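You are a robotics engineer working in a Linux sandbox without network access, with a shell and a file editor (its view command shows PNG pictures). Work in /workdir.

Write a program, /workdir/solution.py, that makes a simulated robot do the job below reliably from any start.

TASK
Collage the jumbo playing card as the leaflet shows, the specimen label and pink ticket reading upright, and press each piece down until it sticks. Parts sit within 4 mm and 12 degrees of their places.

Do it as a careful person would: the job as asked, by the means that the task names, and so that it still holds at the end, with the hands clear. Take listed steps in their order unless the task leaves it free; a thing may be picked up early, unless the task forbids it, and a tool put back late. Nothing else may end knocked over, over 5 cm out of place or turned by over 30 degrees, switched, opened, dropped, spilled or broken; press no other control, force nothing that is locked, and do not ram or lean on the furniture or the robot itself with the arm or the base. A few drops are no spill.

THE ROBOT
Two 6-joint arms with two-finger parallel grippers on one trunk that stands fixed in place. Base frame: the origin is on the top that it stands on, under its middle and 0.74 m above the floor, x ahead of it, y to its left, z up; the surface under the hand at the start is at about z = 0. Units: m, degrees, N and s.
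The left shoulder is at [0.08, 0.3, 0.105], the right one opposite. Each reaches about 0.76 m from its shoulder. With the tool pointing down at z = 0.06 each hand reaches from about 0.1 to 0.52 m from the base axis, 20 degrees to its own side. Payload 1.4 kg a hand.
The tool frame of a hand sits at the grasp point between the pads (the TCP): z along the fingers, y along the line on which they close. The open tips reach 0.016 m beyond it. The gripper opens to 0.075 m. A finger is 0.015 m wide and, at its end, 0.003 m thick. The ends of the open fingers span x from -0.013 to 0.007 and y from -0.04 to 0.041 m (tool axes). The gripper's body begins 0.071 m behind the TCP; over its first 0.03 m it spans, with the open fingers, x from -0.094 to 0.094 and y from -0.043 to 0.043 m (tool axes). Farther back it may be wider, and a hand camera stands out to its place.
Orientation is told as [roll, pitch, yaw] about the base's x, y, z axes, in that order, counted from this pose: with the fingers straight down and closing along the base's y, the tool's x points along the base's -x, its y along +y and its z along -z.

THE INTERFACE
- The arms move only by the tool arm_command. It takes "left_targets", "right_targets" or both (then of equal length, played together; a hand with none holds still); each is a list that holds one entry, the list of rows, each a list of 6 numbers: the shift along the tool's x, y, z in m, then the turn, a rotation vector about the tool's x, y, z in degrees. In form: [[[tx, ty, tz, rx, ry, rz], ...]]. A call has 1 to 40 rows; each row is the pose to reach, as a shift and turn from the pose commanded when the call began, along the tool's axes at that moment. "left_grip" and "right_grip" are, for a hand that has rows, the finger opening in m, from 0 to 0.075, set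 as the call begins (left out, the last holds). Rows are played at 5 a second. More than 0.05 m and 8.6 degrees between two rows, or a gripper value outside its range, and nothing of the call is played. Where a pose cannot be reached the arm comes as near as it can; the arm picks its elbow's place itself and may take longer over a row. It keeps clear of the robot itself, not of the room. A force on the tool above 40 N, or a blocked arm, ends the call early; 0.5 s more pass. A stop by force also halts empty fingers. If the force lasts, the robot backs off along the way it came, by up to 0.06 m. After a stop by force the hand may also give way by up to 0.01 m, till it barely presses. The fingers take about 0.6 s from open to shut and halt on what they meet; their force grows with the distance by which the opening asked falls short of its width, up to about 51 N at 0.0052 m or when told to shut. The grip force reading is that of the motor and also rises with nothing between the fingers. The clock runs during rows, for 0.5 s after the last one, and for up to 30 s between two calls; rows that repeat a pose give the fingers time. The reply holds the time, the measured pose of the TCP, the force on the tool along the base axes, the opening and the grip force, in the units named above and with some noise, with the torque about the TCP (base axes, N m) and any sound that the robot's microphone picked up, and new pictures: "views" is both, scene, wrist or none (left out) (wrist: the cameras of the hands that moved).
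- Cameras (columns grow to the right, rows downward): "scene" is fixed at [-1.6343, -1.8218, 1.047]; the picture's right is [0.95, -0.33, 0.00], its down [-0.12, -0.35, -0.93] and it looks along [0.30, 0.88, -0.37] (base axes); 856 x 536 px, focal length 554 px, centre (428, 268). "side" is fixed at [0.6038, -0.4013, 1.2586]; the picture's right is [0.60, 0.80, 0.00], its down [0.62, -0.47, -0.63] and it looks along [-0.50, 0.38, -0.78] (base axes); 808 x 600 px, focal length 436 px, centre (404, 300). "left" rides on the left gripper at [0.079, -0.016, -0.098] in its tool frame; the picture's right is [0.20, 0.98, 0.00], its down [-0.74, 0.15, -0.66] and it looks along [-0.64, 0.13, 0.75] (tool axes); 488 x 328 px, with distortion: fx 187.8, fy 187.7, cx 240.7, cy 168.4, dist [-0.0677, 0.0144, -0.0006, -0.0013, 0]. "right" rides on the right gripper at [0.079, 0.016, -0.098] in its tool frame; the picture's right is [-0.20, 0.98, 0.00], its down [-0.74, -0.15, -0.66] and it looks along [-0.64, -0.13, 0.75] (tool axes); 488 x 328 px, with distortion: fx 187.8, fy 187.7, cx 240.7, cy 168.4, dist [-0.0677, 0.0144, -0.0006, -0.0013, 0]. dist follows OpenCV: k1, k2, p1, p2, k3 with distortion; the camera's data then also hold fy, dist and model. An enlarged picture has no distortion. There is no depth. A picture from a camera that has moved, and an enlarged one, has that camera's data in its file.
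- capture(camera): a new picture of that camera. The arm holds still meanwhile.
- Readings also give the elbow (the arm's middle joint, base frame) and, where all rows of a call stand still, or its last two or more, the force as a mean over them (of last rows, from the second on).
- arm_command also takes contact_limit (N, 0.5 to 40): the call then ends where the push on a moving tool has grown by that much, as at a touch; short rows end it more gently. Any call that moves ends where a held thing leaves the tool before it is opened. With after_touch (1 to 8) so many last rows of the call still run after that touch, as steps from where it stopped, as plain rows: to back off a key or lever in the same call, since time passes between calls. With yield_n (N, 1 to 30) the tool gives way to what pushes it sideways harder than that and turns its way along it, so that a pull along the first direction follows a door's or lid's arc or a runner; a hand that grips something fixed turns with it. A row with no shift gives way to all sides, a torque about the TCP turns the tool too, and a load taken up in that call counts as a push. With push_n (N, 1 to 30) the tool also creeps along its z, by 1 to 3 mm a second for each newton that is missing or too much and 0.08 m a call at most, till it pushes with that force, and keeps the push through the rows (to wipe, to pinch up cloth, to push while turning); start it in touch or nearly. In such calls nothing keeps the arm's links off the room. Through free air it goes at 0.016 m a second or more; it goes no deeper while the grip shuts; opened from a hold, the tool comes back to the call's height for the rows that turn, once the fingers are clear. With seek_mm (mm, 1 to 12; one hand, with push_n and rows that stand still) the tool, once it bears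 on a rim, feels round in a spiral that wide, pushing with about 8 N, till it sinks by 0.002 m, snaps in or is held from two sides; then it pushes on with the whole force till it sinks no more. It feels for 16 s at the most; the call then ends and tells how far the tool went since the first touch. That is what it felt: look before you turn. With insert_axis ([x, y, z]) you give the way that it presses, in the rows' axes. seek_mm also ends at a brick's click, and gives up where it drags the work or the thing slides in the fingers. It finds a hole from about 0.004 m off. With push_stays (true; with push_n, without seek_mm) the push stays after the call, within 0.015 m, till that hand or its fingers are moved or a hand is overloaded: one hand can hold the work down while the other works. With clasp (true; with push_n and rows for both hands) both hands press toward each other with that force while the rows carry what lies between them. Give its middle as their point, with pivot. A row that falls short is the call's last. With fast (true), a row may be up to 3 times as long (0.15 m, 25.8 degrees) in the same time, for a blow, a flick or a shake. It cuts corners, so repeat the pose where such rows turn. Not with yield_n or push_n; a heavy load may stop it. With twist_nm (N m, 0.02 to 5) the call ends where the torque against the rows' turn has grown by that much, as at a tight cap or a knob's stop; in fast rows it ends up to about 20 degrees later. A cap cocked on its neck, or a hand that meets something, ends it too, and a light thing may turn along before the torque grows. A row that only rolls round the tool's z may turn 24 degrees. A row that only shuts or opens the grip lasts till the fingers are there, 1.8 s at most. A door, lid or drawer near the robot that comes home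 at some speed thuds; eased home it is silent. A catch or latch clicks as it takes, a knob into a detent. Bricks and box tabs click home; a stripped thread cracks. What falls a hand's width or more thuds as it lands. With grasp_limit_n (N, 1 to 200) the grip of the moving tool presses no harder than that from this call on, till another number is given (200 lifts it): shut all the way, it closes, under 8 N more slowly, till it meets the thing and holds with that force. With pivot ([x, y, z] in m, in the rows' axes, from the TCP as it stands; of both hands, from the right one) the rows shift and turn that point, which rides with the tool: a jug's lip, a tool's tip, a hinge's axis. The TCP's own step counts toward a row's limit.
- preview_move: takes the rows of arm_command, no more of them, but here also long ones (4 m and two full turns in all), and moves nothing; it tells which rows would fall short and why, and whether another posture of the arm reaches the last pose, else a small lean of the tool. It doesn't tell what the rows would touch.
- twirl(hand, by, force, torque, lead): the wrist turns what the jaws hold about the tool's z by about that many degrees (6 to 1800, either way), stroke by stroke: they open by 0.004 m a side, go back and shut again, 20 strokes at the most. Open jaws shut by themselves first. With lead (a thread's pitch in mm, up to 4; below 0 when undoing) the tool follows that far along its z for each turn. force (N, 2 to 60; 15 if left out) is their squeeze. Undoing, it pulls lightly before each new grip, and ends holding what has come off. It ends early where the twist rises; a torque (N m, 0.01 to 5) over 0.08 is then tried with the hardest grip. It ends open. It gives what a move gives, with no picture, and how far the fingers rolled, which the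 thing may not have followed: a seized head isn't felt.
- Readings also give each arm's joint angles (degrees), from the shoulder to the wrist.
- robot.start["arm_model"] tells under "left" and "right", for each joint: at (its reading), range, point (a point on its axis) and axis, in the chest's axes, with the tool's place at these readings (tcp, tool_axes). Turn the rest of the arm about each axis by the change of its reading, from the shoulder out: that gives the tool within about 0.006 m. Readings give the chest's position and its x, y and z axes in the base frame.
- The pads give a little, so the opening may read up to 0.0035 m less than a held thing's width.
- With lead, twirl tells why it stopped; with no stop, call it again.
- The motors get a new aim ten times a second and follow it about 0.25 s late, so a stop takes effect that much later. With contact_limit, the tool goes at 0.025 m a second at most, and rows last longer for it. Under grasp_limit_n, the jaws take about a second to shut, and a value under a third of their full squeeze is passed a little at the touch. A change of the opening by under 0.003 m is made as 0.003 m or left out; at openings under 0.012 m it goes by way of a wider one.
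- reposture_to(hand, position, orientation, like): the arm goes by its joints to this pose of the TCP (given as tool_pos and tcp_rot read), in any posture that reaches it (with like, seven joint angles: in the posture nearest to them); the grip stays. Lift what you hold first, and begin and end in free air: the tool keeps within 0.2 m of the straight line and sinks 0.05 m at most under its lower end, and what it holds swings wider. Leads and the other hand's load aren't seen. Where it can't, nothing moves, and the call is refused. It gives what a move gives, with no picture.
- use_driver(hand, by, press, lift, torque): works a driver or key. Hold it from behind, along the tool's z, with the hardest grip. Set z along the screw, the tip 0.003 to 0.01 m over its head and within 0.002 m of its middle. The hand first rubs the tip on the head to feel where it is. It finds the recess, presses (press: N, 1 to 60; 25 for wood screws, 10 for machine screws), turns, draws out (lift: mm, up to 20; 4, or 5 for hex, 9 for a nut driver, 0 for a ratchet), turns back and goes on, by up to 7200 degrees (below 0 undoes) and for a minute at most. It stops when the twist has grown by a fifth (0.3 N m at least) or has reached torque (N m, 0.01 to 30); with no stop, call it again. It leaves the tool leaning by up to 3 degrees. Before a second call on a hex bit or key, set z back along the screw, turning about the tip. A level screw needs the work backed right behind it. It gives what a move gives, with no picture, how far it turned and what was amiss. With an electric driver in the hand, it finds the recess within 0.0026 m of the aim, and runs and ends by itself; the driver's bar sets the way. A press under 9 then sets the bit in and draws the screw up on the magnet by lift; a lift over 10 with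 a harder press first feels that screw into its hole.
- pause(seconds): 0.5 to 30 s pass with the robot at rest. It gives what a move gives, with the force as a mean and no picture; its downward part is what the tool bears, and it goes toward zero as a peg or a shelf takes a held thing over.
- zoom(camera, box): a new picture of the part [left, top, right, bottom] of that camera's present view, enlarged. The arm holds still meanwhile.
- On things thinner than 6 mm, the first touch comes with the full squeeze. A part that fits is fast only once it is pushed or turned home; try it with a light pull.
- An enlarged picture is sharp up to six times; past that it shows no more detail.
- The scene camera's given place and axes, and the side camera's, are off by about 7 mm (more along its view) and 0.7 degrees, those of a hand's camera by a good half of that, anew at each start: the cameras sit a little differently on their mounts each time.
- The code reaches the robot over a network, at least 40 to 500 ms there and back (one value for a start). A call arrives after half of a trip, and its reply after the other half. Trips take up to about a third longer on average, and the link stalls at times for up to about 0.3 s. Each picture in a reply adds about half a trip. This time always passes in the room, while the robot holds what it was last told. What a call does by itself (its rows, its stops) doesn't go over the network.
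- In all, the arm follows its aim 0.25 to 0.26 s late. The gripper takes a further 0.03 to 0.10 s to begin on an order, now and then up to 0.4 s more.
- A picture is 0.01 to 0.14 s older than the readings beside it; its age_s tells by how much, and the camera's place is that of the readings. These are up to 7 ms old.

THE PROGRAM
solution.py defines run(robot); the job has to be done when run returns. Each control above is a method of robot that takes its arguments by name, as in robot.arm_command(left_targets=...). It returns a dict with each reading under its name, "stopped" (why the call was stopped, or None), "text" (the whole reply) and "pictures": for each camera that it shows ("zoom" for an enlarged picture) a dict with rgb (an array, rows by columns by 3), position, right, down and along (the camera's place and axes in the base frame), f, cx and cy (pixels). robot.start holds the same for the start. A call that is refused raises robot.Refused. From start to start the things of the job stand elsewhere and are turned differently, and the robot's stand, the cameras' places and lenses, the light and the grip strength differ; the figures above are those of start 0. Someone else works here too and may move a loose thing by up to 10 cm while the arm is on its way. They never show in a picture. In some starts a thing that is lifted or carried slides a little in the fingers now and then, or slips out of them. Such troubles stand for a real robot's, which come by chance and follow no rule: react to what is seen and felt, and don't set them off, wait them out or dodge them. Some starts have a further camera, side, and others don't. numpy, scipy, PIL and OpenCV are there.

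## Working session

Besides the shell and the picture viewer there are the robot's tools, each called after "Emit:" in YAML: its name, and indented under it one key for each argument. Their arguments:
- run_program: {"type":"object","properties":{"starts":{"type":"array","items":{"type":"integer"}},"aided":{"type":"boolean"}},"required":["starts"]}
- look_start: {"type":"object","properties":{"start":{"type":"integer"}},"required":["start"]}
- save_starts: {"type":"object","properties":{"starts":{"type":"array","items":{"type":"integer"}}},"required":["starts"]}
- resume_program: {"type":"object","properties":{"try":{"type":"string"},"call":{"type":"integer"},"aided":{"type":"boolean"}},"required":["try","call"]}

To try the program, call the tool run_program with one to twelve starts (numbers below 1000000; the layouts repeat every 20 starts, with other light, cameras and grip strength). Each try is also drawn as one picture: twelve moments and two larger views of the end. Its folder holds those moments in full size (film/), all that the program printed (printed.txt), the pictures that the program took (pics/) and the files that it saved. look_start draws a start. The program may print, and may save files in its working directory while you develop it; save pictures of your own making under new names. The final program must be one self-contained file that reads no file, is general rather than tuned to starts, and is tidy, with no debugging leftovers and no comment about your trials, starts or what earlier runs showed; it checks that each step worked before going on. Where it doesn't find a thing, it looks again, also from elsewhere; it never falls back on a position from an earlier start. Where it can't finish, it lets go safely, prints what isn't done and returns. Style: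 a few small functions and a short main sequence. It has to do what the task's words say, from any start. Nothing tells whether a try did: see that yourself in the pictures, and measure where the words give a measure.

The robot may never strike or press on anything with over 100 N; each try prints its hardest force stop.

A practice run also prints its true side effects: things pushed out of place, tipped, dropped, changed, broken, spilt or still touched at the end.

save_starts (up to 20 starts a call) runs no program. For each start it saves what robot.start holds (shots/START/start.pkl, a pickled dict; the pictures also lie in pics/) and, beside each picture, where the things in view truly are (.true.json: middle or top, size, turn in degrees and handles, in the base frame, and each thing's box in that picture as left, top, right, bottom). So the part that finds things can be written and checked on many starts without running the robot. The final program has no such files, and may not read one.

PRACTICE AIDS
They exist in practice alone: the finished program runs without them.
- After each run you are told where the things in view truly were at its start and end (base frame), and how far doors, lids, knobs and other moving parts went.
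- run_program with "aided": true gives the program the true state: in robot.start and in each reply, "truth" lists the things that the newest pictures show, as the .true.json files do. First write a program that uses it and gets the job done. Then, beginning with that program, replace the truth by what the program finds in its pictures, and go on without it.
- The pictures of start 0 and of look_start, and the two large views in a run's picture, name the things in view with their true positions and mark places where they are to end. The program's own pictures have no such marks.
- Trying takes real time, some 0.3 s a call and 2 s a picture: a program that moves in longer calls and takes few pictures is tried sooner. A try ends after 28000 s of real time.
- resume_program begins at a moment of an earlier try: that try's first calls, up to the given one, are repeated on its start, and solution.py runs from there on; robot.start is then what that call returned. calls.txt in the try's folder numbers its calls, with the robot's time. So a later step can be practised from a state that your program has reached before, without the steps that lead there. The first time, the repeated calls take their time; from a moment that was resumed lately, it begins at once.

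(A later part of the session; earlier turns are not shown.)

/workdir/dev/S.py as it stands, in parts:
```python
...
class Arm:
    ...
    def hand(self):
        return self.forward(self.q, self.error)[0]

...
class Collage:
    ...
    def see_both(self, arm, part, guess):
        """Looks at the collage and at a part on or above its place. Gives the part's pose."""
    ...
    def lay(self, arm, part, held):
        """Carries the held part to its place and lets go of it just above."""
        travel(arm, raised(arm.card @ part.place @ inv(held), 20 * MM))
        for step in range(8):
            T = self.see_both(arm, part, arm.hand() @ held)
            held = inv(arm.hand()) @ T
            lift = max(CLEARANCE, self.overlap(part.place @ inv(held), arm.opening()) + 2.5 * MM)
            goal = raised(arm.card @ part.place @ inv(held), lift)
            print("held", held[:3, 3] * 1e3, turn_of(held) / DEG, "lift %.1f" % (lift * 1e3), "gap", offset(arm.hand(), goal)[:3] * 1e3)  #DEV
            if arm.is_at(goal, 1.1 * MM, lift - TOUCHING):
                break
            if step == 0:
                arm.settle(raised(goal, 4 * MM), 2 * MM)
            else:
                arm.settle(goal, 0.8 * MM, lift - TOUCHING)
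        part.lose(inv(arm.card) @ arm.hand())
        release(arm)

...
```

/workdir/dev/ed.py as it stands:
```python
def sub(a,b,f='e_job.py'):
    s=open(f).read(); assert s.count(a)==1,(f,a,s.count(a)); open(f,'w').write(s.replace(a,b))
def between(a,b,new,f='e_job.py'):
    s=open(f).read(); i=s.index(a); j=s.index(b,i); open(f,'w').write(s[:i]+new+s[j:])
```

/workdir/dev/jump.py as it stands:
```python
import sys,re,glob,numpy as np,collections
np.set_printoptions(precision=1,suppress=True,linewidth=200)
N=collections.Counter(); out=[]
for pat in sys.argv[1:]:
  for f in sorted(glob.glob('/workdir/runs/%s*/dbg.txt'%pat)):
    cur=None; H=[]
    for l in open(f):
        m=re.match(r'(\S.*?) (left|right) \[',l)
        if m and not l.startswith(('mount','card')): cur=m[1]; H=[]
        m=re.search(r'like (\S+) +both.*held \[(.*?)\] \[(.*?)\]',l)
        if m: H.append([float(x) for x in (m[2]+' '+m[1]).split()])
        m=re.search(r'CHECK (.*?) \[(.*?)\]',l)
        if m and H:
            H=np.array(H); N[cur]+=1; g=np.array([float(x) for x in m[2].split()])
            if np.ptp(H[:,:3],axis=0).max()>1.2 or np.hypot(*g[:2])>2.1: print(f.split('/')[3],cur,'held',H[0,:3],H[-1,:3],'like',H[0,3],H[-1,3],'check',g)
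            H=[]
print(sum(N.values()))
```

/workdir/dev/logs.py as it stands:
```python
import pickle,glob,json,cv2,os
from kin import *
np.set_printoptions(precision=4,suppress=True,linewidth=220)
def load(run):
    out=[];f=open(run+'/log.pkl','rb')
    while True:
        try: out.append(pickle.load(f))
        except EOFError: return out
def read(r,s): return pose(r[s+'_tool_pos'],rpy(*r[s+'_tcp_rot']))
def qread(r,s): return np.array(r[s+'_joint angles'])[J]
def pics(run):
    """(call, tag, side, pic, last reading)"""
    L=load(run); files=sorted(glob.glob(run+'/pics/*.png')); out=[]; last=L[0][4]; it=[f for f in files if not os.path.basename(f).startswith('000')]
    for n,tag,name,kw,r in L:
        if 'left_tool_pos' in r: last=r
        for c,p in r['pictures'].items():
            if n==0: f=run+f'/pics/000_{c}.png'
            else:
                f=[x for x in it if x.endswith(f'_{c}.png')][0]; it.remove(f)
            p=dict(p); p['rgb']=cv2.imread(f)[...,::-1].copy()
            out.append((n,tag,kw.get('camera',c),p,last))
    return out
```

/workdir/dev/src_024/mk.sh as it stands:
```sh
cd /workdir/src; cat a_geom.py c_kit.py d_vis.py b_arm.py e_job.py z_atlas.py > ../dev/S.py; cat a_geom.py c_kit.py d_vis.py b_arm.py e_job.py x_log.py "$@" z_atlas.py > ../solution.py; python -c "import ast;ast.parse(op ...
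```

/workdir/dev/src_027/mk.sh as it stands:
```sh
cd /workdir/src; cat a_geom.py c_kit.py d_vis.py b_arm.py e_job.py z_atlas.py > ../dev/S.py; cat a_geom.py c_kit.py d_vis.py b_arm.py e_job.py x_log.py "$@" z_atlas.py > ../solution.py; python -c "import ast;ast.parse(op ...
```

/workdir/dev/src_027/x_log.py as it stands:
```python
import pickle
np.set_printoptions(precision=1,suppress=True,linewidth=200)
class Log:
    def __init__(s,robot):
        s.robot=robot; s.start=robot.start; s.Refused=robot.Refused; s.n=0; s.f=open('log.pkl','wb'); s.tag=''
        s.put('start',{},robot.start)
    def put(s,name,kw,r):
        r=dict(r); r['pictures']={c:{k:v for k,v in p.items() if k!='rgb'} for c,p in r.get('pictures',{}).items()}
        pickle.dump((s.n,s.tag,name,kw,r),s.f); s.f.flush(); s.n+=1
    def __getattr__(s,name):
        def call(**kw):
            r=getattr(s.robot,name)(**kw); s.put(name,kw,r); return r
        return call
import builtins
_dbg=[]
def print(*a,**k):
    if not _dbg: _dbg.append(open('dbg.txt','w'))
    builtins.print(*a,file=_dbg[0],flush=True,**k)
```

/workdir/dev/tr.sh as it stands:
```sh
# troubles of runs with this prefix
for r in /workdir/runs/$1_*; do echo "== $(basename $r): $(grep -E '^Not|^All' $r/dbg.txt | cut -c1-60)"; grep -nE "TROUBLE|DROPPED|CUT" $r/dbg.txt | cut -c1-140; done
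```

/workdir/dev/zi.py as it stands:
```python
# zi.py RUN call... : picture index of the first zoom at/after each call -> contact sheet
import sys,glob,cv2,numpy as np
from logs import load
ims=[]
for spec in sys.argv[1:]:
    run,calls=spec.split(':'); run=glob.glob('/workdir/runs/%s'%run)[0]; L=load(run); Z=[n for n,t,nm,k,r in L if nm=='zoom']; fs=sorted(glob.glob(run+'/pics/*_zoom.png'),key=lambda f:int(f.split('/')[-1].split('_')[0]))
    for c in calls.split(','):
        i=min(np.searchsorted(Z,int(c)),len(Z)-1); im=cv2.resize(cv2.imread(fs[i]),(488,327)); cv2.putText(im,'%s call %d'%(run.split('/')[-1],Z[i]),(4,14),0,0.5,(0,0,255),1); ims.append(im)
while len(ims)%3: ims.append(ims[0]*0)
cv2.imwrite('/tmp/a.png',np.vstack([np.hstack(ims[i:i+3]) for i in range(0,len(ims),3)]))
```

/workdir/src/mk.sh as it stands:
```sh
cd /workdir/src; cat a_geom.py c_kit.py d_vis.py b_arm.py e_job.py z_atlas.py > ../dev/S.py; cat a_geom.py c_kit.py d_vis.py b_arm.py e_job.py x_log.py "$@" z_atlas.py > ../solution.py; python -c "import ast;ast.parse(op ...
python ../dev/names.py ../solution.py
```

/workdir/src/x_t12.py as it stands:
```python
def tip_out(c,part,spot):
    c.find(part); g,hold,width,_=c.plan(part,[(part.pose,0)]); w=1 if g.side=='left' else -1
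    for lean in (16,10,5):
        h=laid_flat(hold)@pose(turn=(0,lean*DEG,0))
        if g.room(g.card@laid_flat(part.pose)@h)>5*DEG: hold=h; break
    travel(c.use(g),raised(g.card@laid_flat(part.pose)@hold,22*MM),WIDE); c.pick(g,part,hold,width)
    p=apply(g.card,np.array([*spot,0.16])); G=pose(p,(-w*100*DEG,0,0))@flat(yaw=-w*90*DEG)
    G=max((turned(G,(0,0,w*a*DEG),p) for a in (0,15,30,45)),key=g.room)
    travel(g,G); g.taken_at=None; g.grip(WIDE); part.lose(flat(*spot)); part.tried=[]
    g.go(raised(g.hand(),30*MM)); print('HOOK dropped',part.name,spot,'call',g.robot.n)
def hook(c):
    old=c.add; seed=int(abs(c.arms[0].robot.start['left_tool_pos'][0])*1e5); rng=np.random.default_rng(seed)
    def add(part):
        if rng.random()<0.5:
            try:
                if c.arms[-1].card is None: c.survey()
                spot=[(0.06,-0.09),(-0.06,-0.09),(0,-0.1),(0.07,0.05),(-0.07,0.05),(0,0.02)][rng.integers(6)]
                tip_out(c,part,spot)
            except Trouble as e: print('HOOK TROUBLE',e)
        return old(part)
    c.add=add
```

```bash
cd /workdir; cp -r src dev/src_044; sh dev/tr.sh 044; cd dev; python jump.py 044; cd ..; grep -n -m1 -A32 "^CUT" runs/044_start49/dbg.txt | cut -c1-150
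```

```text
== 044_start36: All pieces are in their places and pressed down.
== 044_start37: All pieces are in their places and pressed down.
== 044_start38: All pieces are in their places and pressed down.
== 044_start39: All pieces are in their places and pressed down.
== 044_start46: All pieces are in their places and pressed down.
== 044_start49: All pieces are in their places and pressed down.
34:CUT stopped in row 6 (left hand): the held thing left the tool; the commanded pose is now the measured one t: 127.7
43:TROUBLE sky panel stopped in row 6 (left hand): the held thing left the tool; the commanded pose is now the measured one call 51
44:CUT None t: 131.1
044_start37 leaf held [-0.3  0.3  4.8] [ 5.4 -1.1 -2.6] like 0.94 0.93 check [-0.2  1.3  0.3]
044_start49 leaf held [0.5 0.2 5.5] [1.4 0.1 4.3] like 0.92 0.93 check [0.6 0.2 0.3]
78
34:CUT stopped in row 6 (left hand): the held thing left the tool; the commanded pose is now the measured one t: 127.7
35-left_tool_pos: [0.4003, 0.0554, 0.0582]
36-left_tcp_rot: [-1.2, 1.3, 0.5]
37-left_wrist_force: [-0.4, 0.7, 0.2]
38-left_torque: [0.03, -0.03, 0.02]
39-left_width: 0.0293
40-left_gripper_force: 0.1
41-left_join
42-sky panel: stopped in row 6 (left hand): the held thing left the tool; the commanded pose is now the measured one
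43-TROUBLE sky panel stopped in row 6 (left hand): the held thing left the tool; the commanded pose is now the measured one call 51
44-CUT None t: 131.1
45-left_tool_pos: [0.3976, 0.0572, 0.1014]
46-left_tcp_rot: [-1.3, 1.1, 0.5]
47-left_wrist_force: [-4.7, 1.8, -2.3]
48-left_torque: [-0.04, -0.03, 0.01]
49-left_width: 0.0
50-left_gripper_force: 3.3
51-left_joint
52-  spot sky panel  0.96 0.98 [421.8 102.8   0.8] -90.0 0.2
53-sky panel left [ 0.  0. 90.] call 63 
54-   like 0.97   loose [420.9 102.2   1.4] -90.2 tilt 0.1 moved [-0.9 -0.7  0.6]
55-   like 0.97   loose [420.9 102.4   1.2] -90.2 tilt 0.1 moved [ 0.1  0.2 -0.1]
56-   pick gap [-1.1 -0.2 -8.9]
57-   like 0.96   loose [420.8 101.8   1.1] -90.2 tilt 0.0 moved [-0.1 -0.6 -0.2]
58-   pick gap [-0.2 -0.8 -2.4]
59-   like 0.96   loose [420.6 101.3   1.1] -90.3 tilt 0.1 moved [-0.3 -0.5  0. ]
60-   pick gap [-0.3 -0.7 -2.4]
61-   like 0.97   loose [420.2 101.    1. ] -90.3 tilt 0.0 moved [-0.3 -0.3 -0.1]
62-   pick gap [-0.3 -0.5 -2.5]
63-   grip 55.5 56.00000000000001 8.2
64-   like 0.96   both 0.97 card moved [-0.4 -0.4  0.1] fix [-0.6  0.1 -0.2] held [-0.8  0.   1.7] [  0.2   0.6 -90.1] lift 5.0 gap [ -0.1   0.5 -13. 
65-   like 0.96   both 0.97 card moved [ 0.1 -0.3  0. ] fix [-0.3  0.1  0.2] held [-0.8  0.   1.7] [  0.2   0.6 -90.1] lift 5.0 gap [ 1.1 -0.6 -3.1]
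66-   like 0.96   both 0.97 card moved [-0.1  0.3 -0. ] fix [-0.   0.1  0. ] held [-0.8  0.   1.7] [  0.2   0.6 -90.1] lift 5.0 gap [ 0.2 -0.1  1.8]
```

```bash
cd /workdir/src; cat > /tmp/e.py <<'EOF'
from ed import *
sub('''            T = self.see_both(arm, part, arm.hand() @ held)
            held = inv(arm.hand()) @ T
''','''            T = self.see_both(arm, part, arm.hand() @ held)
            seen = inv(arm.hand()) @ T
            held = seen if seen[2, 3] > 0 else held
''')
sub('''"""Carries the held part to its place and lets go of it just above."""''','''"""Carries the held part to its place and lets go of it just above.

        It may slide in the fingers on the way, but a fit that puts it below their tips is a misreading."""''')
EOF
PYTHONPATH=../dev python /tmp/e.py; sh mk.sh x_t12.py
```

```text
(no output)
```

Emit:
run_program:
  starts: [7,5,11,3]

```text
start 7: the program ran to its end; ended at 854 s after 494 calls; force stops 0; side effects: none; picture: runs/045_start7/film.png
truly, at the start (base frame, m): sky panel middle [0.385, 0.06, 0.02], turned -90.0 degrees; blue script strip middle [0.385, 0.15, 0.02], turned -90.0 degrees; finch cutout middle [0.4, -0.204, 0.02], turned -90.0 degrees; large cornflower middle [0.4, -0.285, 0.02], turned -90.0 degrees; wing cutout middle [0.31, -0.205, 0.02], turned -70.0 degrees; small white flower middle [0.31, -0.275, 0.02], turned -90.0 degrees; yellow flower center middle [0.31, -0.34, 0.02], turned -90.0 degrees; king of clubs card middle [0.315, -0.08, 0.011], turned -90.0 degrees; collage project board middle [0.315, -0.08, 0.009], turned -90.0 degrees; collage leaflet middle [0.585, -0.08, 0.133], turned -90.0 degrees
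truly, at the end (base frame, m): sky panel middle [0.33, -0.088, 0.014], turned -90.0 degrees; blue script strip middle [0.388, 0.15, 0.02], turned -90.0 degrees; lace border middle [0.228, 0.101, 0.012], turned -90.0 degrees; specimen label middle [0.283, 0.06, 0.02], turned -90.0 degrees; pink ticket middle [0.283, 0.14, 0.02], turned -90.0 degrees; finch cutout middle [0.401, -0.205, 0.02], turned -90.0 degrees; large cornflower middle [0.401, -0.285, 0.02], turned -90.0 degrees; wing cutout middle [0.311, -0.205, 0.02], turned -71.0 degrees; small white flower middle [0.311, -0.275, 0.02], turned -90.0 degrees; yellow flower center middle [0.31, -0.34, 0.02], turned -90.0 degrees; king of clubs card middle [0.317, -0.08, 0.011], turned -90.0 degrees; collage project board middle [0.317, -0.08, 0.009], turned -90.0 degrees

start 5: the program ran to its end; ended at 2376 s after 894 calls; force stops 0; side effects: none; picture: runs/045_start5/film.png
truly, at the start (base frame, m): sky panel middle [0.435, 0.11, 0.02], turned -90.0 degrees; blue script strip middle [0.435, 0.2, 0.02], turned -90.0 degrees; lace border middle [0.265, 0.135, 0.02], turned -90.0 degrees; specimen label middle [0.33, 0.11, 0.02], turned -90.0 degrees; pink ticket middle [0.33, 0.19, 0.02], turned -90.0 degrees; finch cutout middle [0.45, -0.154, 0.02], turned -90.0 degrees; large cornflower middle [0.45, -0.235, 0.02], turned -90.0 degrees; bird number label middle [0.29, 0.25, 0.02], turned 0.0 degrees; wing cutout middle [0.36, -0.155, 0.02], turned -70.0 degrees; small white flower middle [0.36, -0.225, 0.02], turned -90.0 degrees; yellow flower center middle [0.36, -0.29, 0.02], turned -90.0 degrees; king of clubs card middle [0.365, -0.03, 0.011], turned -90.0 degrees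; collage project board middle [0.365, -0.03, 0.009], turned -90.0 degrees; collage leaflet middle [0.629, -0.036, 0.133], turned -90.0 degrees
truly, at the end (base frame, m): sky panel middle [0.378, -0.038, 0.014], turned -90.0 degrees; blue script strip middle [0.37, 0.002, 0.014], turned -90.0 degrees; lace border middle [0.311, -0.03, 0.014], turned -90.0 degrees; specimen label middle [0.325, -0.008, 0.014], turned -90.0 degrees; pink ticket middle [0.325, -0.043, 0.014], turned -90.0 degrees; finch cutout middle [0.402, -0.039, 0.018], turned -90.0 degrees; large cornflower middle [0.367, -0.038, 0.018], turned -90.0 degrees; leaf cutout middle [0.343, -0.052, 0.018], turned -82.0 degrees; leaf cutout middle [0.343, -0.024, 0.018], turned -98.0 degrees; bird number label middle [0.381, 0.002, 0.018], turned 0.0 degrees; wing cutout middle [0.401, -0.038, 0.022], turned -50.0 degrees; small white flower middle [0.367, -0.037, 0.022], turned -90.0 degrees; yellow flower center middle [0.366, -0.037, 0.026], turned -90.0 degrees; king of clubs card middle [0.364, -0.029, 0.011], turned -90.0 degrees; collage project board middle [0.365, -0.03, 0.009], turned -90.0 degrees

start 11: the program ran to its end; ended at 3569 s after 1049 calls; force stops 0; side effects: none; picture: runs/045_start11/film.png
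truly, at the start (base frame, m): sky panel middle [0.385, 0.16, 0.02], turned -90.0 degrees; blue script strip middle [0.385, 0.25, 0.02], turned -90.0 degrees; lace border middle [0.215, 0.185, 0.02], turned -90.0 degrees; finch cutout middle [0.4, -0.104, 0.02], turned -90.0 degrees; large cornflower middle [0.4, -0.185, 0.02], turned -90.0 degrees; small white flower middle [0.31, -0.175, 0.02], turned -90.0 degrees; king of clubs card middle [0.315, 0.02, 0.011], turned -90.0 degrees; collage project board middle [0.315, 0.02, 0.009], turned -90.0 degrees; collage leaflet middle [0.585, 0.02, 0.133], turned -90.0 degrees
truly, at the end (base frame, m): sky panel middle [0.314, 0.118, 0.012], turned -134.0 degrees; blue script strip middle [0.385, 0.25, 0.02], turned -90.0 degrees; lace border middle [0.215, 0.185, 0.02], turned -90.0 degrees; large cornflower middle [0.4, -0.185, 0.02], turned -90.0 degrees; small white flower middle [0.31, -0.175, 0.02], turned -90.0 degrees; yellow flower center middle [0.31, -0.24, 0.02], turned -90.0 degrees; king of clubs card middle [0.315, 0.02, 0.011], turned -90.0 degrees; collage project board middle [0.315, 0.02, 0.009], turned -90.0 degrees

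start 3: the program ran to its end; ended at 1966 s after 976 calls; force stops 0; side effects: none; picture: runs/045_start3/film.png
truly, at the start (base frame, m): sky panel middle [0.435, 0.21, 0.02], turned -90.0 degrees; blue script strip middle [0.435, 0.3, 0.02], turned -90.0 degrees; lace border middle [0.265, 0.235, 0.02], turned -90.0 degrees; specimen label middle [0.33, 0.21, 0.02], turned -90.0 degrees; pink ticket middle [0.33, 0.29, 0.02], turned -90.0 degrees; finch cutout middle [0.45, -0.054, 0.02], turned -90.0 degrees; large cornflower middle [0.45, -0.135, 0.02], turned -90.0 degrees; bird number label middle [0.29, 0.35, 0.02], turned 0.0 degrees; wing cutout middle [0.36, -0.055, 0.02], turned -70.0 degrees; small white flower middle [0.36, -0.125, 0.02], turned -90.0 degrees; yellow flower center middle [0.36, -0.19, 0.02], turned -90.0 degrees; king of clubs card middle [0.365, 0.07, 0.011], turned -90.0 degrees; collage project board middle [0.365, 0.07, 0.009], turned -90.0 degrees; collage leaflet middle [0.633, 0.089, 0.133], turned -89.0 degrees
truly, at the end (base frame, m): sky panel middle [0.381, 0.047, 0.014], turned -75.0 degrees; blue script strip middle [0.385, 0.168, 0.012], turned -91.0 degrees; lace border middle [0.311, 0.072, 0.014], turned -90.0 degrees; specimen label middle [0.326, 0.093, 0.014], turned -90.0 degrees; pink ticket middle [0.326, 0.057, 0.014], turned -90.0 degrees; large cornflower middle [0.369, 0.056, 0.021], turned -88.0 degrees; leaf cutout middle [0.343, 0.05, 0.018], turned -83.0 degrees; leaf cutout middle [0.362, 0.043, 0.018], turned 130.0 degrees; bird number label middle [0.291, 0.351, 0.02], turned 0.0 degrees; yellow flower center middle [0.36, -0.189, 0.02], turned -90.0 degrees; king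 of clubs card middle [0.365, 0.071, 0.011], turned -90.0 degrees; collage project board middle [0.366, 0.071, 0.009], turned -90.0 degrees
```

```bash
cd /workdir; for r in runs/045_*; do echo "== $r"; grep -nE "TROUBLE|CUT|HOOK|^Not|^All|back (left|right)|to spare" $r/dbg.txt | cut -c1-130; done; grep -nE "CHECK|press " runs/045_start3/dbg.txt | cut -c1-110
```

```text
== runs/045_start11
32:HOOK dropped sky panel (-0.07, 0.05) call 57
96:TROUBLE sky panel it is not to be seen call 171
135:sky panel back left [ 0.  0. 90.] call 237
146:TROUBLE sky panel the grip missed call 266
186:sky panel back left [  0.   0. -90.] call 339
197:TROUBLE sky panel the grip missed call 369
259:TROUBLE sky panel it is not to be seen call 487
298:sky panel back left [  0.   0. -90.] call 553
309:TROUBLE sky panel the grip missed call 596
371:TROUBLE sky panel it is not to be seen call 714
433:TROUBLE sky panel it is not to be seen call 826
495:TROUBLE sky panel it is not to be seen call 938
556:TROUBLE sky panel it is not to be seen call 1049
557:Not done: sky panel, lace border, script strip, pink ticket, specimen label, leaf, leaf, cornflower, finch, wing, number label
== runs/045_start3
21:HOOK TROUBLE out of reach
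114:HOOK dropped leaf (0.06, -0.09) call 230
122:leaf back left [0. 0. 0.] call 240
154:HOOK dropped leaf (-0.07, 0.05) call 319
168:TROUBLE leaf the grip missed call 364
181:TROUBLE leaf the grip missed call 406
194:TROUBLE leaf the grip missed call 442
221:HOOK dropped cornflower (0.07, 0.05) call 525
229:cornflower back left [ 0.  0. 18.] call 535
252:TROUBLE cornflower the card is not where it lay call 598
271:TROUBLE cornflower the card is not where it lay call 650
289:TROUBLE cornflower the card is not where it lay call 719
312:TROUBLE cornflower the card is not where it lay call 800
321:TROUBLE cornflower the playing card is not to be seen call 822
336:TROUBLE cornflower the card is not where it lay call 869
355:TROUBLE cornflower the card is not where it lay call 909
374:TROUBLE cornflower the card is not where it lay call 971
375:Not done: cornflower, finch, wing, number label, white flower, yellow centre
== runs/045_start5
22:HOOK dropped sky panel (0.06, -0.09) call 36
74:sky panel back right [ 0.  0. 90.] call 122
78:TROUBLE sky panel its back is not where it should be call 129
116:sky panel back right [  0.   0. -90.] call 201
120:TROUBLE sky panel its back is not where it should be call 208
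158:sky panel back right [ 0.  0. 90.] call 280
169:sky panel right [  0.   0. -90.] call 320 to spare
245:HOOK dropped specimen label (-0.06, -0.09) call 475
267:specimen label back left [0. 0. 0.] call 505
301:HOOK TROUBLE out of reach
327:HOOK TROUBLE out of reach
428:HOOK TROUBLE out of reach
447:All pieces are in their places and pressed down.
== runs/045_start7
21:HOOK dropped sky panel (-0.06, -0.09) call 33
29:sky panel back right [  0.   0. -90.] call 43
65:HOOK TROUBLE the grip missed
66:CUT None t: 352.0
74:TROUBLE lace border out of reach call 170
83:TROUBLE lace border the grip missed call 183
96:TROUBLE lace border the grip missed call 228
109:TROUBLE lace border the grip missed call 271
122:TROUBLE lace border the grip missed call 316
135:TROUBLE lace border the grip missed call 358
148:TROUBLE lace border the grip missed call 403
161:TROUBLE lace border the grip missed call 446
174:TROUBLE lace border the grip missed call 491
175:Not done: lace border, script strip, pink ticket, specimen label, leaf, leaf, cornflower, finch, wing, number label, white flo
34:   CHECK sky panel [-1.   0.3 -0.2] [-0.  -0.1  0. ]
35:   press 26 [ 1.4  0.3 13.7] [-1.6 -1.6 -1.8]
37:   CHECK sky panel [-1.   0.3 -0.2] [-0.1 -0.   0. ]
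49:   CHECK lace border [-0.7 -0.5 -0.1] [-0.1 -0.1  0.4]
50:   press 26 [-0.4 -2.7 18.4] [ 0.1 -0.8 -1.6]
52:   CHECK lace border [-0.7 -0.5 -0. ] [-0.  -0.1  0.3]
64:   CHECK script strip [ 0.2 -0.2 -0.4] [ 0.1 -0.1  0.2]
65:   press 26 [ 3.7 -0.4 15.7] [ 0.  -1.2 -1.9]
67:   CHECK script strip [ 0.3 -0.3 -0.3] [-0.  -0.1  0.2]
80:   CHECK pink ticket [ 0.5 -0.1 -0.1] [ 0.1 -0.   0.5]
81:   press 26 [ 2.  -0.2 17.6] [-1.  -2.1 -1.5]
83:   CHECK pink ticket [ 0.4 -0.1 -0.1] [-0.1  0.1  0.5]
96:   CHECK specimen label [-0.9 -0.2  0.1] [-0.  -0.   0.5]
97:   press 26 [ 2.2  0.4 17.6] [-0.  -1.4 -2. ]
99:   CHECK specimen label [-0.9 -0.2  0.2] [-0.1 -0.   0.5]
144:   CHECK leaf [-0.4 -0.9  1.4] [-0.   0.1  0.1]
145:   press 26 [ 1.5 -2.3 16. ] [ 1.5 -1.8 -2.3]
147:   CHECK leaf [-0.3 -0.9  1.2] [ 0.1 -0.   0. ]
211:   CHECK leaf [-0.1 -0.9  1. ] [-0.   0.  -0.8]
212:   press 26 [ 2.5 -0.6 15.2] [ 0.8 -2.5 -2.1]
214:   CHECK leaf [-0.1 -1.   1.2] [-0.   0.  -0.8]
```

```bash
cd /workdir; sed -n '154,172p;194,256p' runs/045_start3/dbg.txt | cut -c1-150; cd dev; python zi.py 045_start3:320,330,370,410,446,510,526,570,596
```

```text
HOOK dropped leaf (-0.07, 0.05) call 319
  spot leaf  0.88 0.98 [379.2 127.5   7.1] -106.9 0.1
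leaf left [0. 0. 0.] call 323 
   like 0.97   loose [377.9 120.4   9.5] -107.1 tilt 0.0 moved [-1.3 -7.2  2.4]
   like 0.98   loose [378.4 119.4   9.2] -107.0 tilt 0.0 moved [ 0.6 -1.  -0.4]
   pick gap [ 1.1 -1.8 -8.5]
   like 0.95   loose [373.9 121.    9.8] -107.1 tilt 0.0 moved [-4.5  1.6  0.6]
   pick gap [-5.8  2.2 -1.7]
   like 0.95   loose [368.3 123.3   9.8] -107.0 tilt 0.0 moved [-5.6  2.3 -0. ]
   pick gap [-5.8  2.  -1.8]
   like 0.96   loose [364.  125.3  10.1] -106.7 tilt 0.0 moved [-4.3  1.9  0.3]
   pick gap [-5.5  1.6 -1.6]
   grip 0.0 12.0 38.6
leaf: the grip missed
TROUBLE leaf the grip missed call 364
leaf left [0. 0. 0.] call 366 
   like 0.98   loose [352.8 128.9  11. ] -105.8 tilt 0.0 moved [-11.2   3.6   0.9]
   like 0.98   loose [352.5 128.3  10.2] -105.5 tilt 0.0 moved [-0.3 -0.6 -0.8]
   pick gap [ 0.7 -0.6 -8.5]
TROUBLE leaf the grip missed call 442
leaf left [ 0.  0. 90.] call 444 
   like 0.97   loose [340.  133.8   6.2] -99.7 tilt 0.1 moved [-2.4  3.3 -3.1]
   like 0.98   loose [339.6 132.6   5.6] -99.6 tilt 0.1 moved [-0.4 -1.2 -0.6]
   pick gap [-0.5 -2.7 -8.5]
   like 0.97   loose [340.4 133.7   5.4] -100.1 tilt 0.1 moved [ 0.8  1.2 -0.3]
   pick gap [ 1.4  1.3 -1.8]
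   like 0.97   loose [341.  134.4   5.1] -100.1 tilt 0.1 moved [ 0.6  0.7 -0.2]
   pick gap [ 1.3  1.3 -1.9]
   like 0.97   loose [342.1 135.6   5.1] -100.0 tilt 0.1 moved [ 1.2  1.2 -0. ]
   pick gap [ 1.4  1.3 -2.1]
   grip 23.900000000000002 25.0 13.2
   like 0.94   both 0.81 card moved [0.4 3.3 0.2] fix [ 0.7 -0.1 -0.1] held [ 1.  -0.1  3.3] [ -0.    0.2 -88.1] lift 7.1 gap [  1.4   2.3 -13.8]
   like 0.94   both 0.81 card moved [ 0.4 -0.2  0.1] fix [ 0. -0. -0.] held [ 1.2 -0.1  3. ] [ -0.1   0.1 -88.2] lift 6.7 gap [ 1.1 -0.8 -4.1]
   like 0.94   both 0.82 card moved [-0.3 -0.2 -0. ] fix [-0.  -0.   0.1] held [ 1.  -0.1  3.3] [ -0.2  -0.  -88.3] lift 7.1 gap [ 0.8 -0.9 -0.3]
   like 0.94   both 0.82 card moved [-0.4  0.  -0.1] fix [-0.1 -0.   0. ] held [ 1.1 -0.1  3.2] [ -0.2  -0.1 -88.3] lift 7.0 gap [ 0.6 -0.5 -0.3]
   like 0.97   both 0.82 card moved [-0.2 -0.4 -0. ] fix [0. 0. 0.] 
   CHECK leaf [-0.1 -0.9  1. ] [-0.   0.  -0.8]
   press 26 [ 2.5 -0.6 15.2] [ 0.8 -2.5 -2.1]
   like 0.97   both 0.83 card moved [-0.1 -0.4 -0.2] fix [-0.3  0.   0. ] 
   CHECK leaf [-0.1 -1.   1.2] [-0.   0.  -0.8]
   like 0.98   loose [ 450.1 -131.2    7.2] -87.8 tilt 0.2 moved [ 0.5 -7.  -1.1]
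   like 0.97   loose [ 449.4 -130.7    7.5] -87.7 tilt 0.3 moved [-0.7  0.5  0.3]
   pick gap [ 0.2  0.3 -6.9]
   like 0.96   loose [ 449.7 -130.8    7.8] -87.7 tilt 0.2 moved [ 0.3 -0.1  0.3]
   pick gap [ 0.6 -0.   0.4]
   grip 32.2 33.0 9.4
HOOK dropped cornflower (0.07, 0.05) call 525
  spot cornflower  0.48 0.07 [403.2  -2.6   7.6] -166.3 0.2
  spot cornflower  0.45 0.17 [400.1  43.4   5.4] 74.9 2.3
  spot cornflower  0.31 0.12 [396.4  77.8   8.9] 17.6 1.5
  spot cornflower  0.23 0.14 [382.9  49.9   9.4] 46.6 1.2
  spot cornflower  0.21 0.00 [354.2  56.4   6. ] 18.0 0.0
  spot cornflower  0.21 0.14 [363.3  61.8   8.4] -24.4 1.3
  spot cornflower back 0.87 0.82 [404.4  -3.4   6. ] 0.0 0.0
cornflower back left [ 0.  0. 18.] call 535
   trace 0.73 [403.7 -19.8   2. ] -3.8821772269942554
   trace 0.68 [403.2 -19.8   2. ] -3.8821772269942554
   bears [-1.2 -0.5  0.9] [4.9, -3.3, 7.2]
   grip 31.9 32.99999999999999 11.9
   again 0.31 0.98   like 0.98   met [  2.    8.4  -6.3   0.9 141.4  -4.5] in hand [ -4.4  -5.7 -59.3] call 553
   like 0.98   met [-1.4  1.   3.2  0.1  0.3  0.2] in hand [  2.    2.6 -18.5] call 556
   like 0.97   met [ 0.5 -0.9  1.1  0.1 -0.   0. ] in hand [ 1.3  0.1 -3.1] call 560
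   like 0.97   met [ 0.1  0.3  0.3  0.1 -0.   0. ] in hand [-0.3 -0.2  2.4] call 562
   grip 31.9 32.98778794951997 12.3
  spot cornflower  0.94 0.98 [258.   52.8   2.4] 142.2 0.7
cornflower left [ 0.  0. 90.] call 577 
   like 0.97   loose [254.2  44.9   3.3] 142.0 tilt 0.1 moved [-3.8 -7.8  0.9]
   like 0.98   loose [253.9  44.5   3.3] 141.9 tilt 0.1 moved [-0.3 -0.4 -0. ]
   pick gap [-0.  -1.4 -9.5]
   like 0.97   loose [255.1  44.7   3.1] 142.2 tilt 0.1 moved [ 1.1  0.2 -0.2]
   pick gap [ 1.3  0.  -1.1]
   like 0.97   loose [255.3  45.1   3.1] 142.2 tilt 0.2 moved [0.2 0.4 0. ]
   pick gap [ 1.3  0.  -1. ]
   like 0.98   loose [255.3  45.2   3.1] 142.2 tilt 0.1 moved [0. 0. 0.]
   pick gap [ 1.1  0.  -1. ]
   grip 32.2 33.0 9.9
   like 0.95   both 0.32 cornflower: the card is not where it lay
TROUBLE cornflower the card is not where it lay call 598
  spot playing card  0.52 0.74 [364.5  58.8  -0.2] -91.8 0.3
card left [364.8  59.2   0. ] -91.84804526144498 error [ 0.1  3.2 -0. ]
  spot playing card  0.57 0.71 [362.7  77.    0.6] -87.8 0.3
card right [362.6  77.5   0. ] -87.8496336374675 error [-0.6  2.4  0.1]
```

View /tmp/a.png

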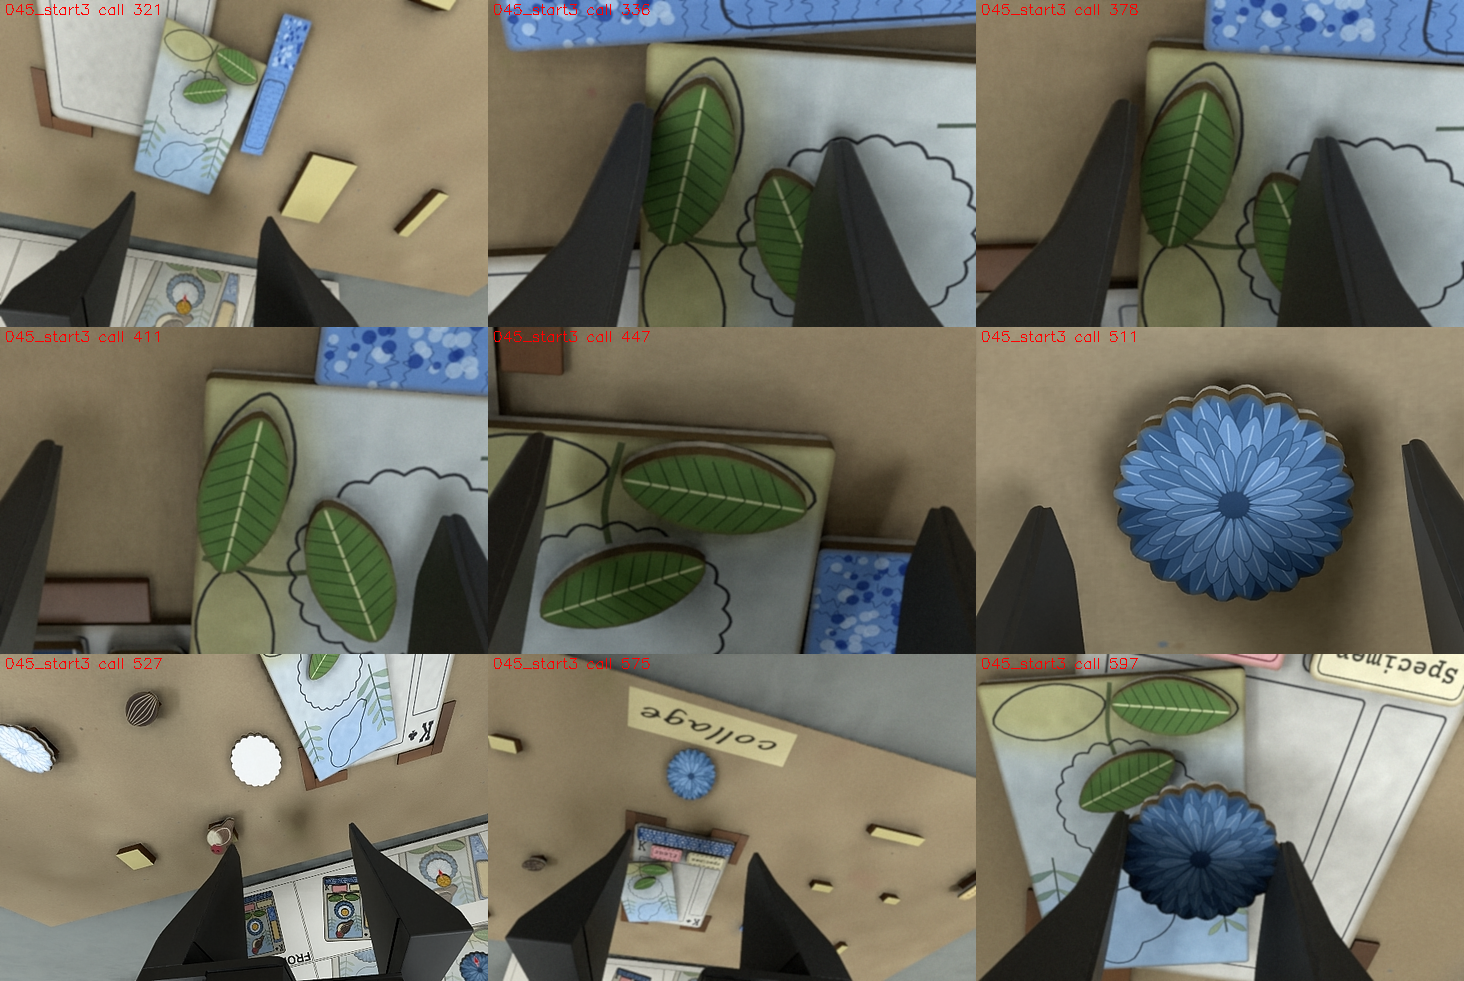

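```bash
cd /workdir/dev; cat ll.py; sed -n '144,154p' ../runs/045_start3/dbg.txt | cut -c1-150; python ll.py ../runs/045_start3 300 321 right | cut -c1-170;  python ll.py ../runs/045_start3 300 321 left | cut -c1-170; cat x_t5.py ../src/x_t5.py 2>/dev/null | head -40
```

```text
# ll.py RUN lo hi side : brief list of calls
from logs import *
import sys
np.set_printoptions(precision=1,suppress=True,linewidth=220)
L=load('../runs/'+sys.argv[1]); s=sys.argv[4]
for n,t,nm,k,r in L[int(sys.argv[2]):int(sys.argv[3])]:
    if nm=='zoom' : print(n,'zoom'); continue
    rows=k.get(s+'_targets',[[]])[0]
    print(n,nm[:7],'t%.0f'%r['t'],len(rows),np.array(r[s+'_tool_pos'])*1e3,np.array(r[s+'_tcp_rot']),'F',np.array(r[s+'_wrist_force']),'w%.1f'%(r[s+'_width']*1e3),np.array(r[s+'_joint angles'])[J],r['stopped'] or '',[l for l in r['text'].split('\n') if ':' not in l[:24] or 'sound' in l][:2] or '')
   CHECK leaf [-0.4 -0.9  1.4] [-0.   0.1  0.1]
   press 26 [ 1.5 -2.3 16. ] [ 1.5 -1.8 -2.3]
   like 0.98   both 0.96 card moved [0.6 0.9 0.1] fix [-0.2 -0.  -0.1] 
   CHECK leaf [-0.3 -0.9  1.2] [ 0.1 -0.   0. ]
   like 0.97   loose [ 260.7 -114.3    3.1] -87.1 tilt 9.7 moved [-3.8  7.  -6.2]
   like 0.97   loose [ 261.2 -113.7    3.5] -86.9 tilt 9.7 moved [0.5 0.6 0.4]
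   pick gap [ 1.7  0.9 -7.5]
   like 0.97   loose [ 260.9 -113.2    3.4] -86.8 tilt 9.7 moved [-0.3  0.4 -0.1]
   pick gap [ 0.9 -0.1 -0.2]
   grip 11.2 12.0 18.7
HOOK dropped leaf (-0.07, 0.05) call 319
300 arm_com t553 0 [ 298.2 -440.5  121.2] [-0.8 -2.4 -0.2] F [ 0.4  0.5 -0.2] w75.0 [-26.7   7.1  97.6  72.8  89.7 -26.4]  ["left joints allow a turn about the tool's z o
301 arm_com t557 0 [ 298.3 -440.5  121.3] [-0.8 -2.5 -0.2] F [ 0.  -0.7 -0.3] w75.0 [-26.7   7.1  97.6  72.8  89.7 -26.4]  ["left joints allow a turn about the tool's z o
302 arm_com t558 0 [ 298.3 -440.5  121.3] [-0.8 -2.5 -0.2] F [-1.2 -0.1 -0.6] w75.0 [-26.7   7.1  97.5  72.8  89.7 -26.4]  ["left joints allow a turn about the tool's z o
303 arm_com t560 0 [ 298.4 -440.5  121.3] [-0.8 -2.5 -0.2] F [-0.5  0.8  0. ] w75.0 [-26.7   7.1  97.5  72.8  89.7 -26.4]  ["left joints allow a turn about the tool's z o
304 arm_com t562 0 [ 298.4 -440.5  121.4] [-0.8 -2.5 -0.2] F [-0.5  0.7 -0.7] w75.0 [-26.7   7.1  97.5  72.8  89.7 -26.4]  ["left joints allow a turn about the tool's z o
305 zoom
306 arm_com t565 0 [ 298.5 -440.5  121.4] [-0.9 -2.5 -0.2] F [ 0.  -0.3 -0.1] w75.0 [-26.7   7.1  97.5  72.8  89.7 -26.4]  ["left joints allow a turn about the tool's z o
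307 arm_com t570 0 [ 298.5 -440.5  121.5] [-0.9 -2.5 -0.2] F [ 0.3 -0.6 -0.5] w75.0 [-26.7   7.1  97.5  72.8  89.6 -26.4]  ["left joints allow a turn about the tool's z o
308 arm_com t575 22 [ 264.9 -116.    55.9] [-0.9 13.  91.4] F [ 0.8  1.7 -0.5] w75.0 [ 52.8  18.3 102.7  68.7  98.7 -37.9]  ["right joints allow a turn about the tool's z
309 zoom
310 arm_com t577 6 [ 260.3 -111.1   37.2] [-1.  13.4 92.9] F [-1.1 -1.4 -0.8] w50.2 [ 54.4  19.8 105.2  64.8  99.1 -37.8]  ["right joints allow a turn about the tool's z 
311 zoom
312 arm_com t579 4 [ 260.7 -109.4   29.9] [-0.9 13.4 93.3] F [-0.6 -0.2 -0.6] w22.9 [ 54.6  20.8 105.7  63.5  99.1 -38. ]  ["right joints allow a turn about the tool's z 
313 zoom
314 arm_com t582 6 [ 261.1 -109.5   30. ] [-0.9 13.4 93.2] F [-0.7 -0.6  0.1] w11.2 [ 54.5  20.8 105.6  63.5  99.1 -38. ]  ["right joints allow a turn about the tool's z 
315 arm_com t585 14 [ 261.6 -109.8  119.4] [-0.9 13.4 93.4] F [-0.6 -0.2 -0.2] w11.2 [ 54.4  16.4  90.6  82.9  99.1 -38.3]  ["right joints allow a turn about the tool's z
316 arm_com t593 36 [401.7 132.9 161.3] [ 179.4  -78.5 -118.6] F [ 0.   0.4 -0.5] w10.9 [ 47.6  26.7 124.2 -72.7  77.1   2.8]  ["right joints allow a turn about the tool'
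317 arm_com t595 6 [401.8 132.7 162.7] [ 179.9  -78.2 -119. ] F [-0.2  0.   0. ] w75.0 [ 47.6  26.7 124.2 -73.   77.1   2.8]  ["right joints allow a turn about the tool's
318 arm_com t597 5 [402.2 131.9 204.2] [-178.5  -76.5 -120.6] F [ 0.1 -0.1  0.7] w75.0 [ 47.5  21.3 122.  -67.1  77.    2.8]  ["right joints allow a turn about the tool's
319 arm_com t605 37 [ 297.4 -439.8  119.1] [-0.3 -2.4  0. ] F [ 0.1  0.  -0.3] w75.0 [-26.8   7.   98.1  72.5  89.2 -26.8]  ["right joints allow a turn about the tool's z
320 arm_com t610 0 [ 297.5 -439.8  119.1] [-0.3 -2.5  0. ] F [ 0.7 -0.6 -0.3] w75.0 [-26.8   7.   98.1  72.5  89.2 -26.8]  ["left joints allow a turn about the tool's z o
300 arm_com t553 4 [341.2  62.6  40.4] [  2.3  -1.5 -99.9] F [-1.3  0.7 -1. ] w0.0 [ 45.8  26.   91.7  59.6  90.1 -54.1]  ["left joints allow a turn about the tool's z of
301 arm_com t557 15 [342.5  62.   35.9] [   3.4   -1.4 -100.1] F [ 1.5 -2.3 16. ] w0.0 [ 46.   25.7  93.2  57.6  90.9 -54. ]  ["left joints allow a turn about the tool's 
302 arm_com t558 5 [343.1  63.1  39.1] [   3.5   -1.3 -100. ] F [ 0.4 -0.7  0.2] w0.0 [ 46.   25.4  92.9  58.1  91.  -54.1]  ["left joints allow a turn about the tool's z
303 arm_com t560 6 [342.7  63.5  53.3] [   3.5   -1.2 -100. ] F [-0.3  0.1 -0.8] w0.0 [ 45.9  24.7  90.7  61.1  91.  -54.1]  ["left joints allow a turn about the tool's z
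304 arm_com t562 6 [342.8  63.4  53.3] [   3.5   -1.3 -100. ] F [-1.2  0.4 -0.8] w74.4 [ 45.9  24.7  90.7  61.   91.  -54.1]  ["left joints allow a turn about the tool's 
305 zoom
306 arm_com t565 4 [343.2  63.2  61.1] [   3.6   -1.4 -100. ] F [ 0.3 -1.2 -0.3] w74.4 [ 45.9  24.3  89.4  62.5  91.  -54.1]  ["left joints allow a turn about the tool's 
307 arm_com t570 22 [297.5 439.7 118.5] [ 1.4 -2.4 -0.1] F [ 0.7  0.4 -0.2] w74.4 [-26.3   6.6  98.7  71.9  90.2 -26.4]  ["left joints allow a turn about the tool's z of:
308 arm_com t575 0 [297.6 439.7 118.7] [ 1.4 -2.5 -0.1] F [ 1.7 -0.8 -0.5] w74.4 [-26.3   6.6  98.7  71.9  90.2 -26.4]  ["right joints allow a turn about the tool's z of:
309 zoom
310 arm_com t577 0 [297.6 439.8 118.7] [ 1.4 -2.5 -0.1] F [ 0.1  0.2 -1.1] w74.4 [-26.3   6.6  98.7  71.9  90.2 -26.4]  ["right joints allow a turn about the tool's z of:
311 zoom
312 arm_com t579 0 [297.7 439.8 118.8] [ 1.4 -2.5 -0.1] F [ 0.1  0.  -0.6] w74.4 [-26.3   6.6  98.7  71.9  90.2 -26.4]  ["right joints allow a turn about the tool's z of:
313 zoom
314 arm_com t582 0 [297.7 439.8 118.9] [ 1.4 -2.5 -0.1] F [ 0.  -0.7 -0.6] w74.4 [-26.3   6.6  98.7  71.9  90.2 -26.4]  ["right joints allow a turn about the tool's z of:
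315 arm_com t585 0 [297.7 439.8 118.9] [ 1.4 -2.5 -0.1] F [-0.1  0.3 -0.9] w74.4 [-26.3   6.6  98.6  71.9  90.2 -26.4]  ["right joints allow a turn about the tool's z of:
316 arm_com t593 0 [297.8 439.9 119.1] [ 1.5 -2.6 -0.1] F [-0.5 -1.  -0.6] w74.4 [-26.3   6.5  98.6  71.9  90.2 -26.4]  ["right joints allow a turn about the tool's z of:
317 arm_com t595 0 [297.9 439.9 119.2] [ 1.5 -2.6 -0.1] F [ 0.3 -0.1  0.5] w74.4 [-26.3   6.5  98.6  71.9  90.2 -26.4]  ["right joints allow a turn about the tool's z of:
318 arm_com t597 0 [297.9 439.9 119.2] [ 1.5 -2.6 -0.1] F [ 1.2  0.9 -0.4] w74.4 [-26.3   6.5  98.6  71.9  90.2 -26.4]  ["right joints allow a turn about the tool's z of:
319 arm_com t605 0 [297.9 439.9 119.3] [ 1.5 -2.6 -0.1] F [ 0.4 -0.6 -0.5] w74.4 [-26.3   6.5  98.6  71.9  90.2 -26.4]  ["right joints allow a turn about the tool's z of:
320 arm_com t610 20 [444.7 122.8  76.9] [-1.4 -2.9 -0.5] F [ 2.7 -2.1 -0.1] w74.4 [22.4 42.7 56.6 77.5 89.8 21.9]  ["left joints allow a turn about the tool's z of: [140.
def push(c,arm,part,depth,hold=5):
    top=arm.card@part.pose; goal=flat(*top[:3,3],yaw_of(arm.hand()))
    arm.go(raised(goal,8*MM),0); arm.grip(0,30); arm.settle(raised(goal,1.5*MM),1*MM); touch=arm.aim
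    arm.play([arm.aim]*3); f0=np.array(arm.reply[arm.side+'_mean force'])
    arm.play([raised(touch,-d) for d in np.linspace(0,depth,int(depth/0.004)+2)[1:]]+[raised(touch,-depth)]*hold)
    print('PUSH',depth*1e3,f0,np.array(arm.reply[arm.side+'_mean force']),offset(goal,arm.hand())[:3]*1e3,[k for k in arm.reply if 'sound' in k])
    arm.play([raised(touch,-depth*s) for s in(0.75,0.5,0.25,0)]); arm.go(raised(goal,15*MM),pace=5*MM)
def shove(c,arm,part,hold,width,sg,depth):
    start=arm.card@part.pose@hold@flat(y=-sg*(width/2+6*MM),z=1.3*MM)
    arm.go(raised(start,12*MM),0); arm.grip(0,30); arm.settle(raised(start,4*MM),1*MM); arm.settle(start,0.7*MM)
    arm.play([arm.aim]*3); f0=np.array(arm.reply[arm.side+'_mean force']); a=arm.aim
    arm.play([a@flat(y=sg*d) for d in np.linspace(0,depth,int(depth/0.003)+2)[1:]]+[a@flat(y=sg*depth)]*10)
    print('SHOVE',part.name,depth*1e3,f0,np.array(arm.reply[arm.side+'_mean force']),(inv(start)@arm.hand())[:3,3]*1e3,[k for k in arm.reply if 'sound' in k])
    arm.play([a@flat(y=sg*depth*s) for s in(0.75,0.5,0.25,0)]); arm.go(raised(start,16*MM),pace=5*MM)
    old=part.pose; arm.grip(WIDE); T=c.see_both(arm,part,arm.card@part.pose,14*MM); part.pose=inv(arm.card)@T
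    print('\nMOVED',offset(old,part.pose)[:3]*1e3,'now off',offset(part.place,part.pose)[:3]*1e3); return norm(offset(old,part.pose)[:2])
def run(robot):
    robot=Log(robot)
    c=Collage(robot)
    for arm in c.arms: c.find_card(arm)
    def put(i,shift=(0,0)):
        part=c.parts[i]; robot.tag=part.name; c.find(part); part.grips=[0]; part.place=flat(shift[0]*MM,shift[1]*MM)@part.place
        arm,hold,width=c.plan(part); print(part.name,arm.side,'call',robot.n)
        held=c.pick(arm,part,hold,width); c.lay(arm,part,held); c.check(arm,part); return arm,part,hold,width
    arm,part,hold,width=put(3,(10,0)); push(c,arm,part,30*MM); shove(c,arm,part,hold,width,1,19*MM); c.stuck.append((part,part.pose))
    arm,part,hold,width=put(0,(3,0))
    for d in (0,4,7,10):
        if d: push(c,arm,part,d*MM)
        if shove(c,arm,part,hold,width,1,17*MM)<0.8*MM: break
    for a in c.arms: rest(a)
```

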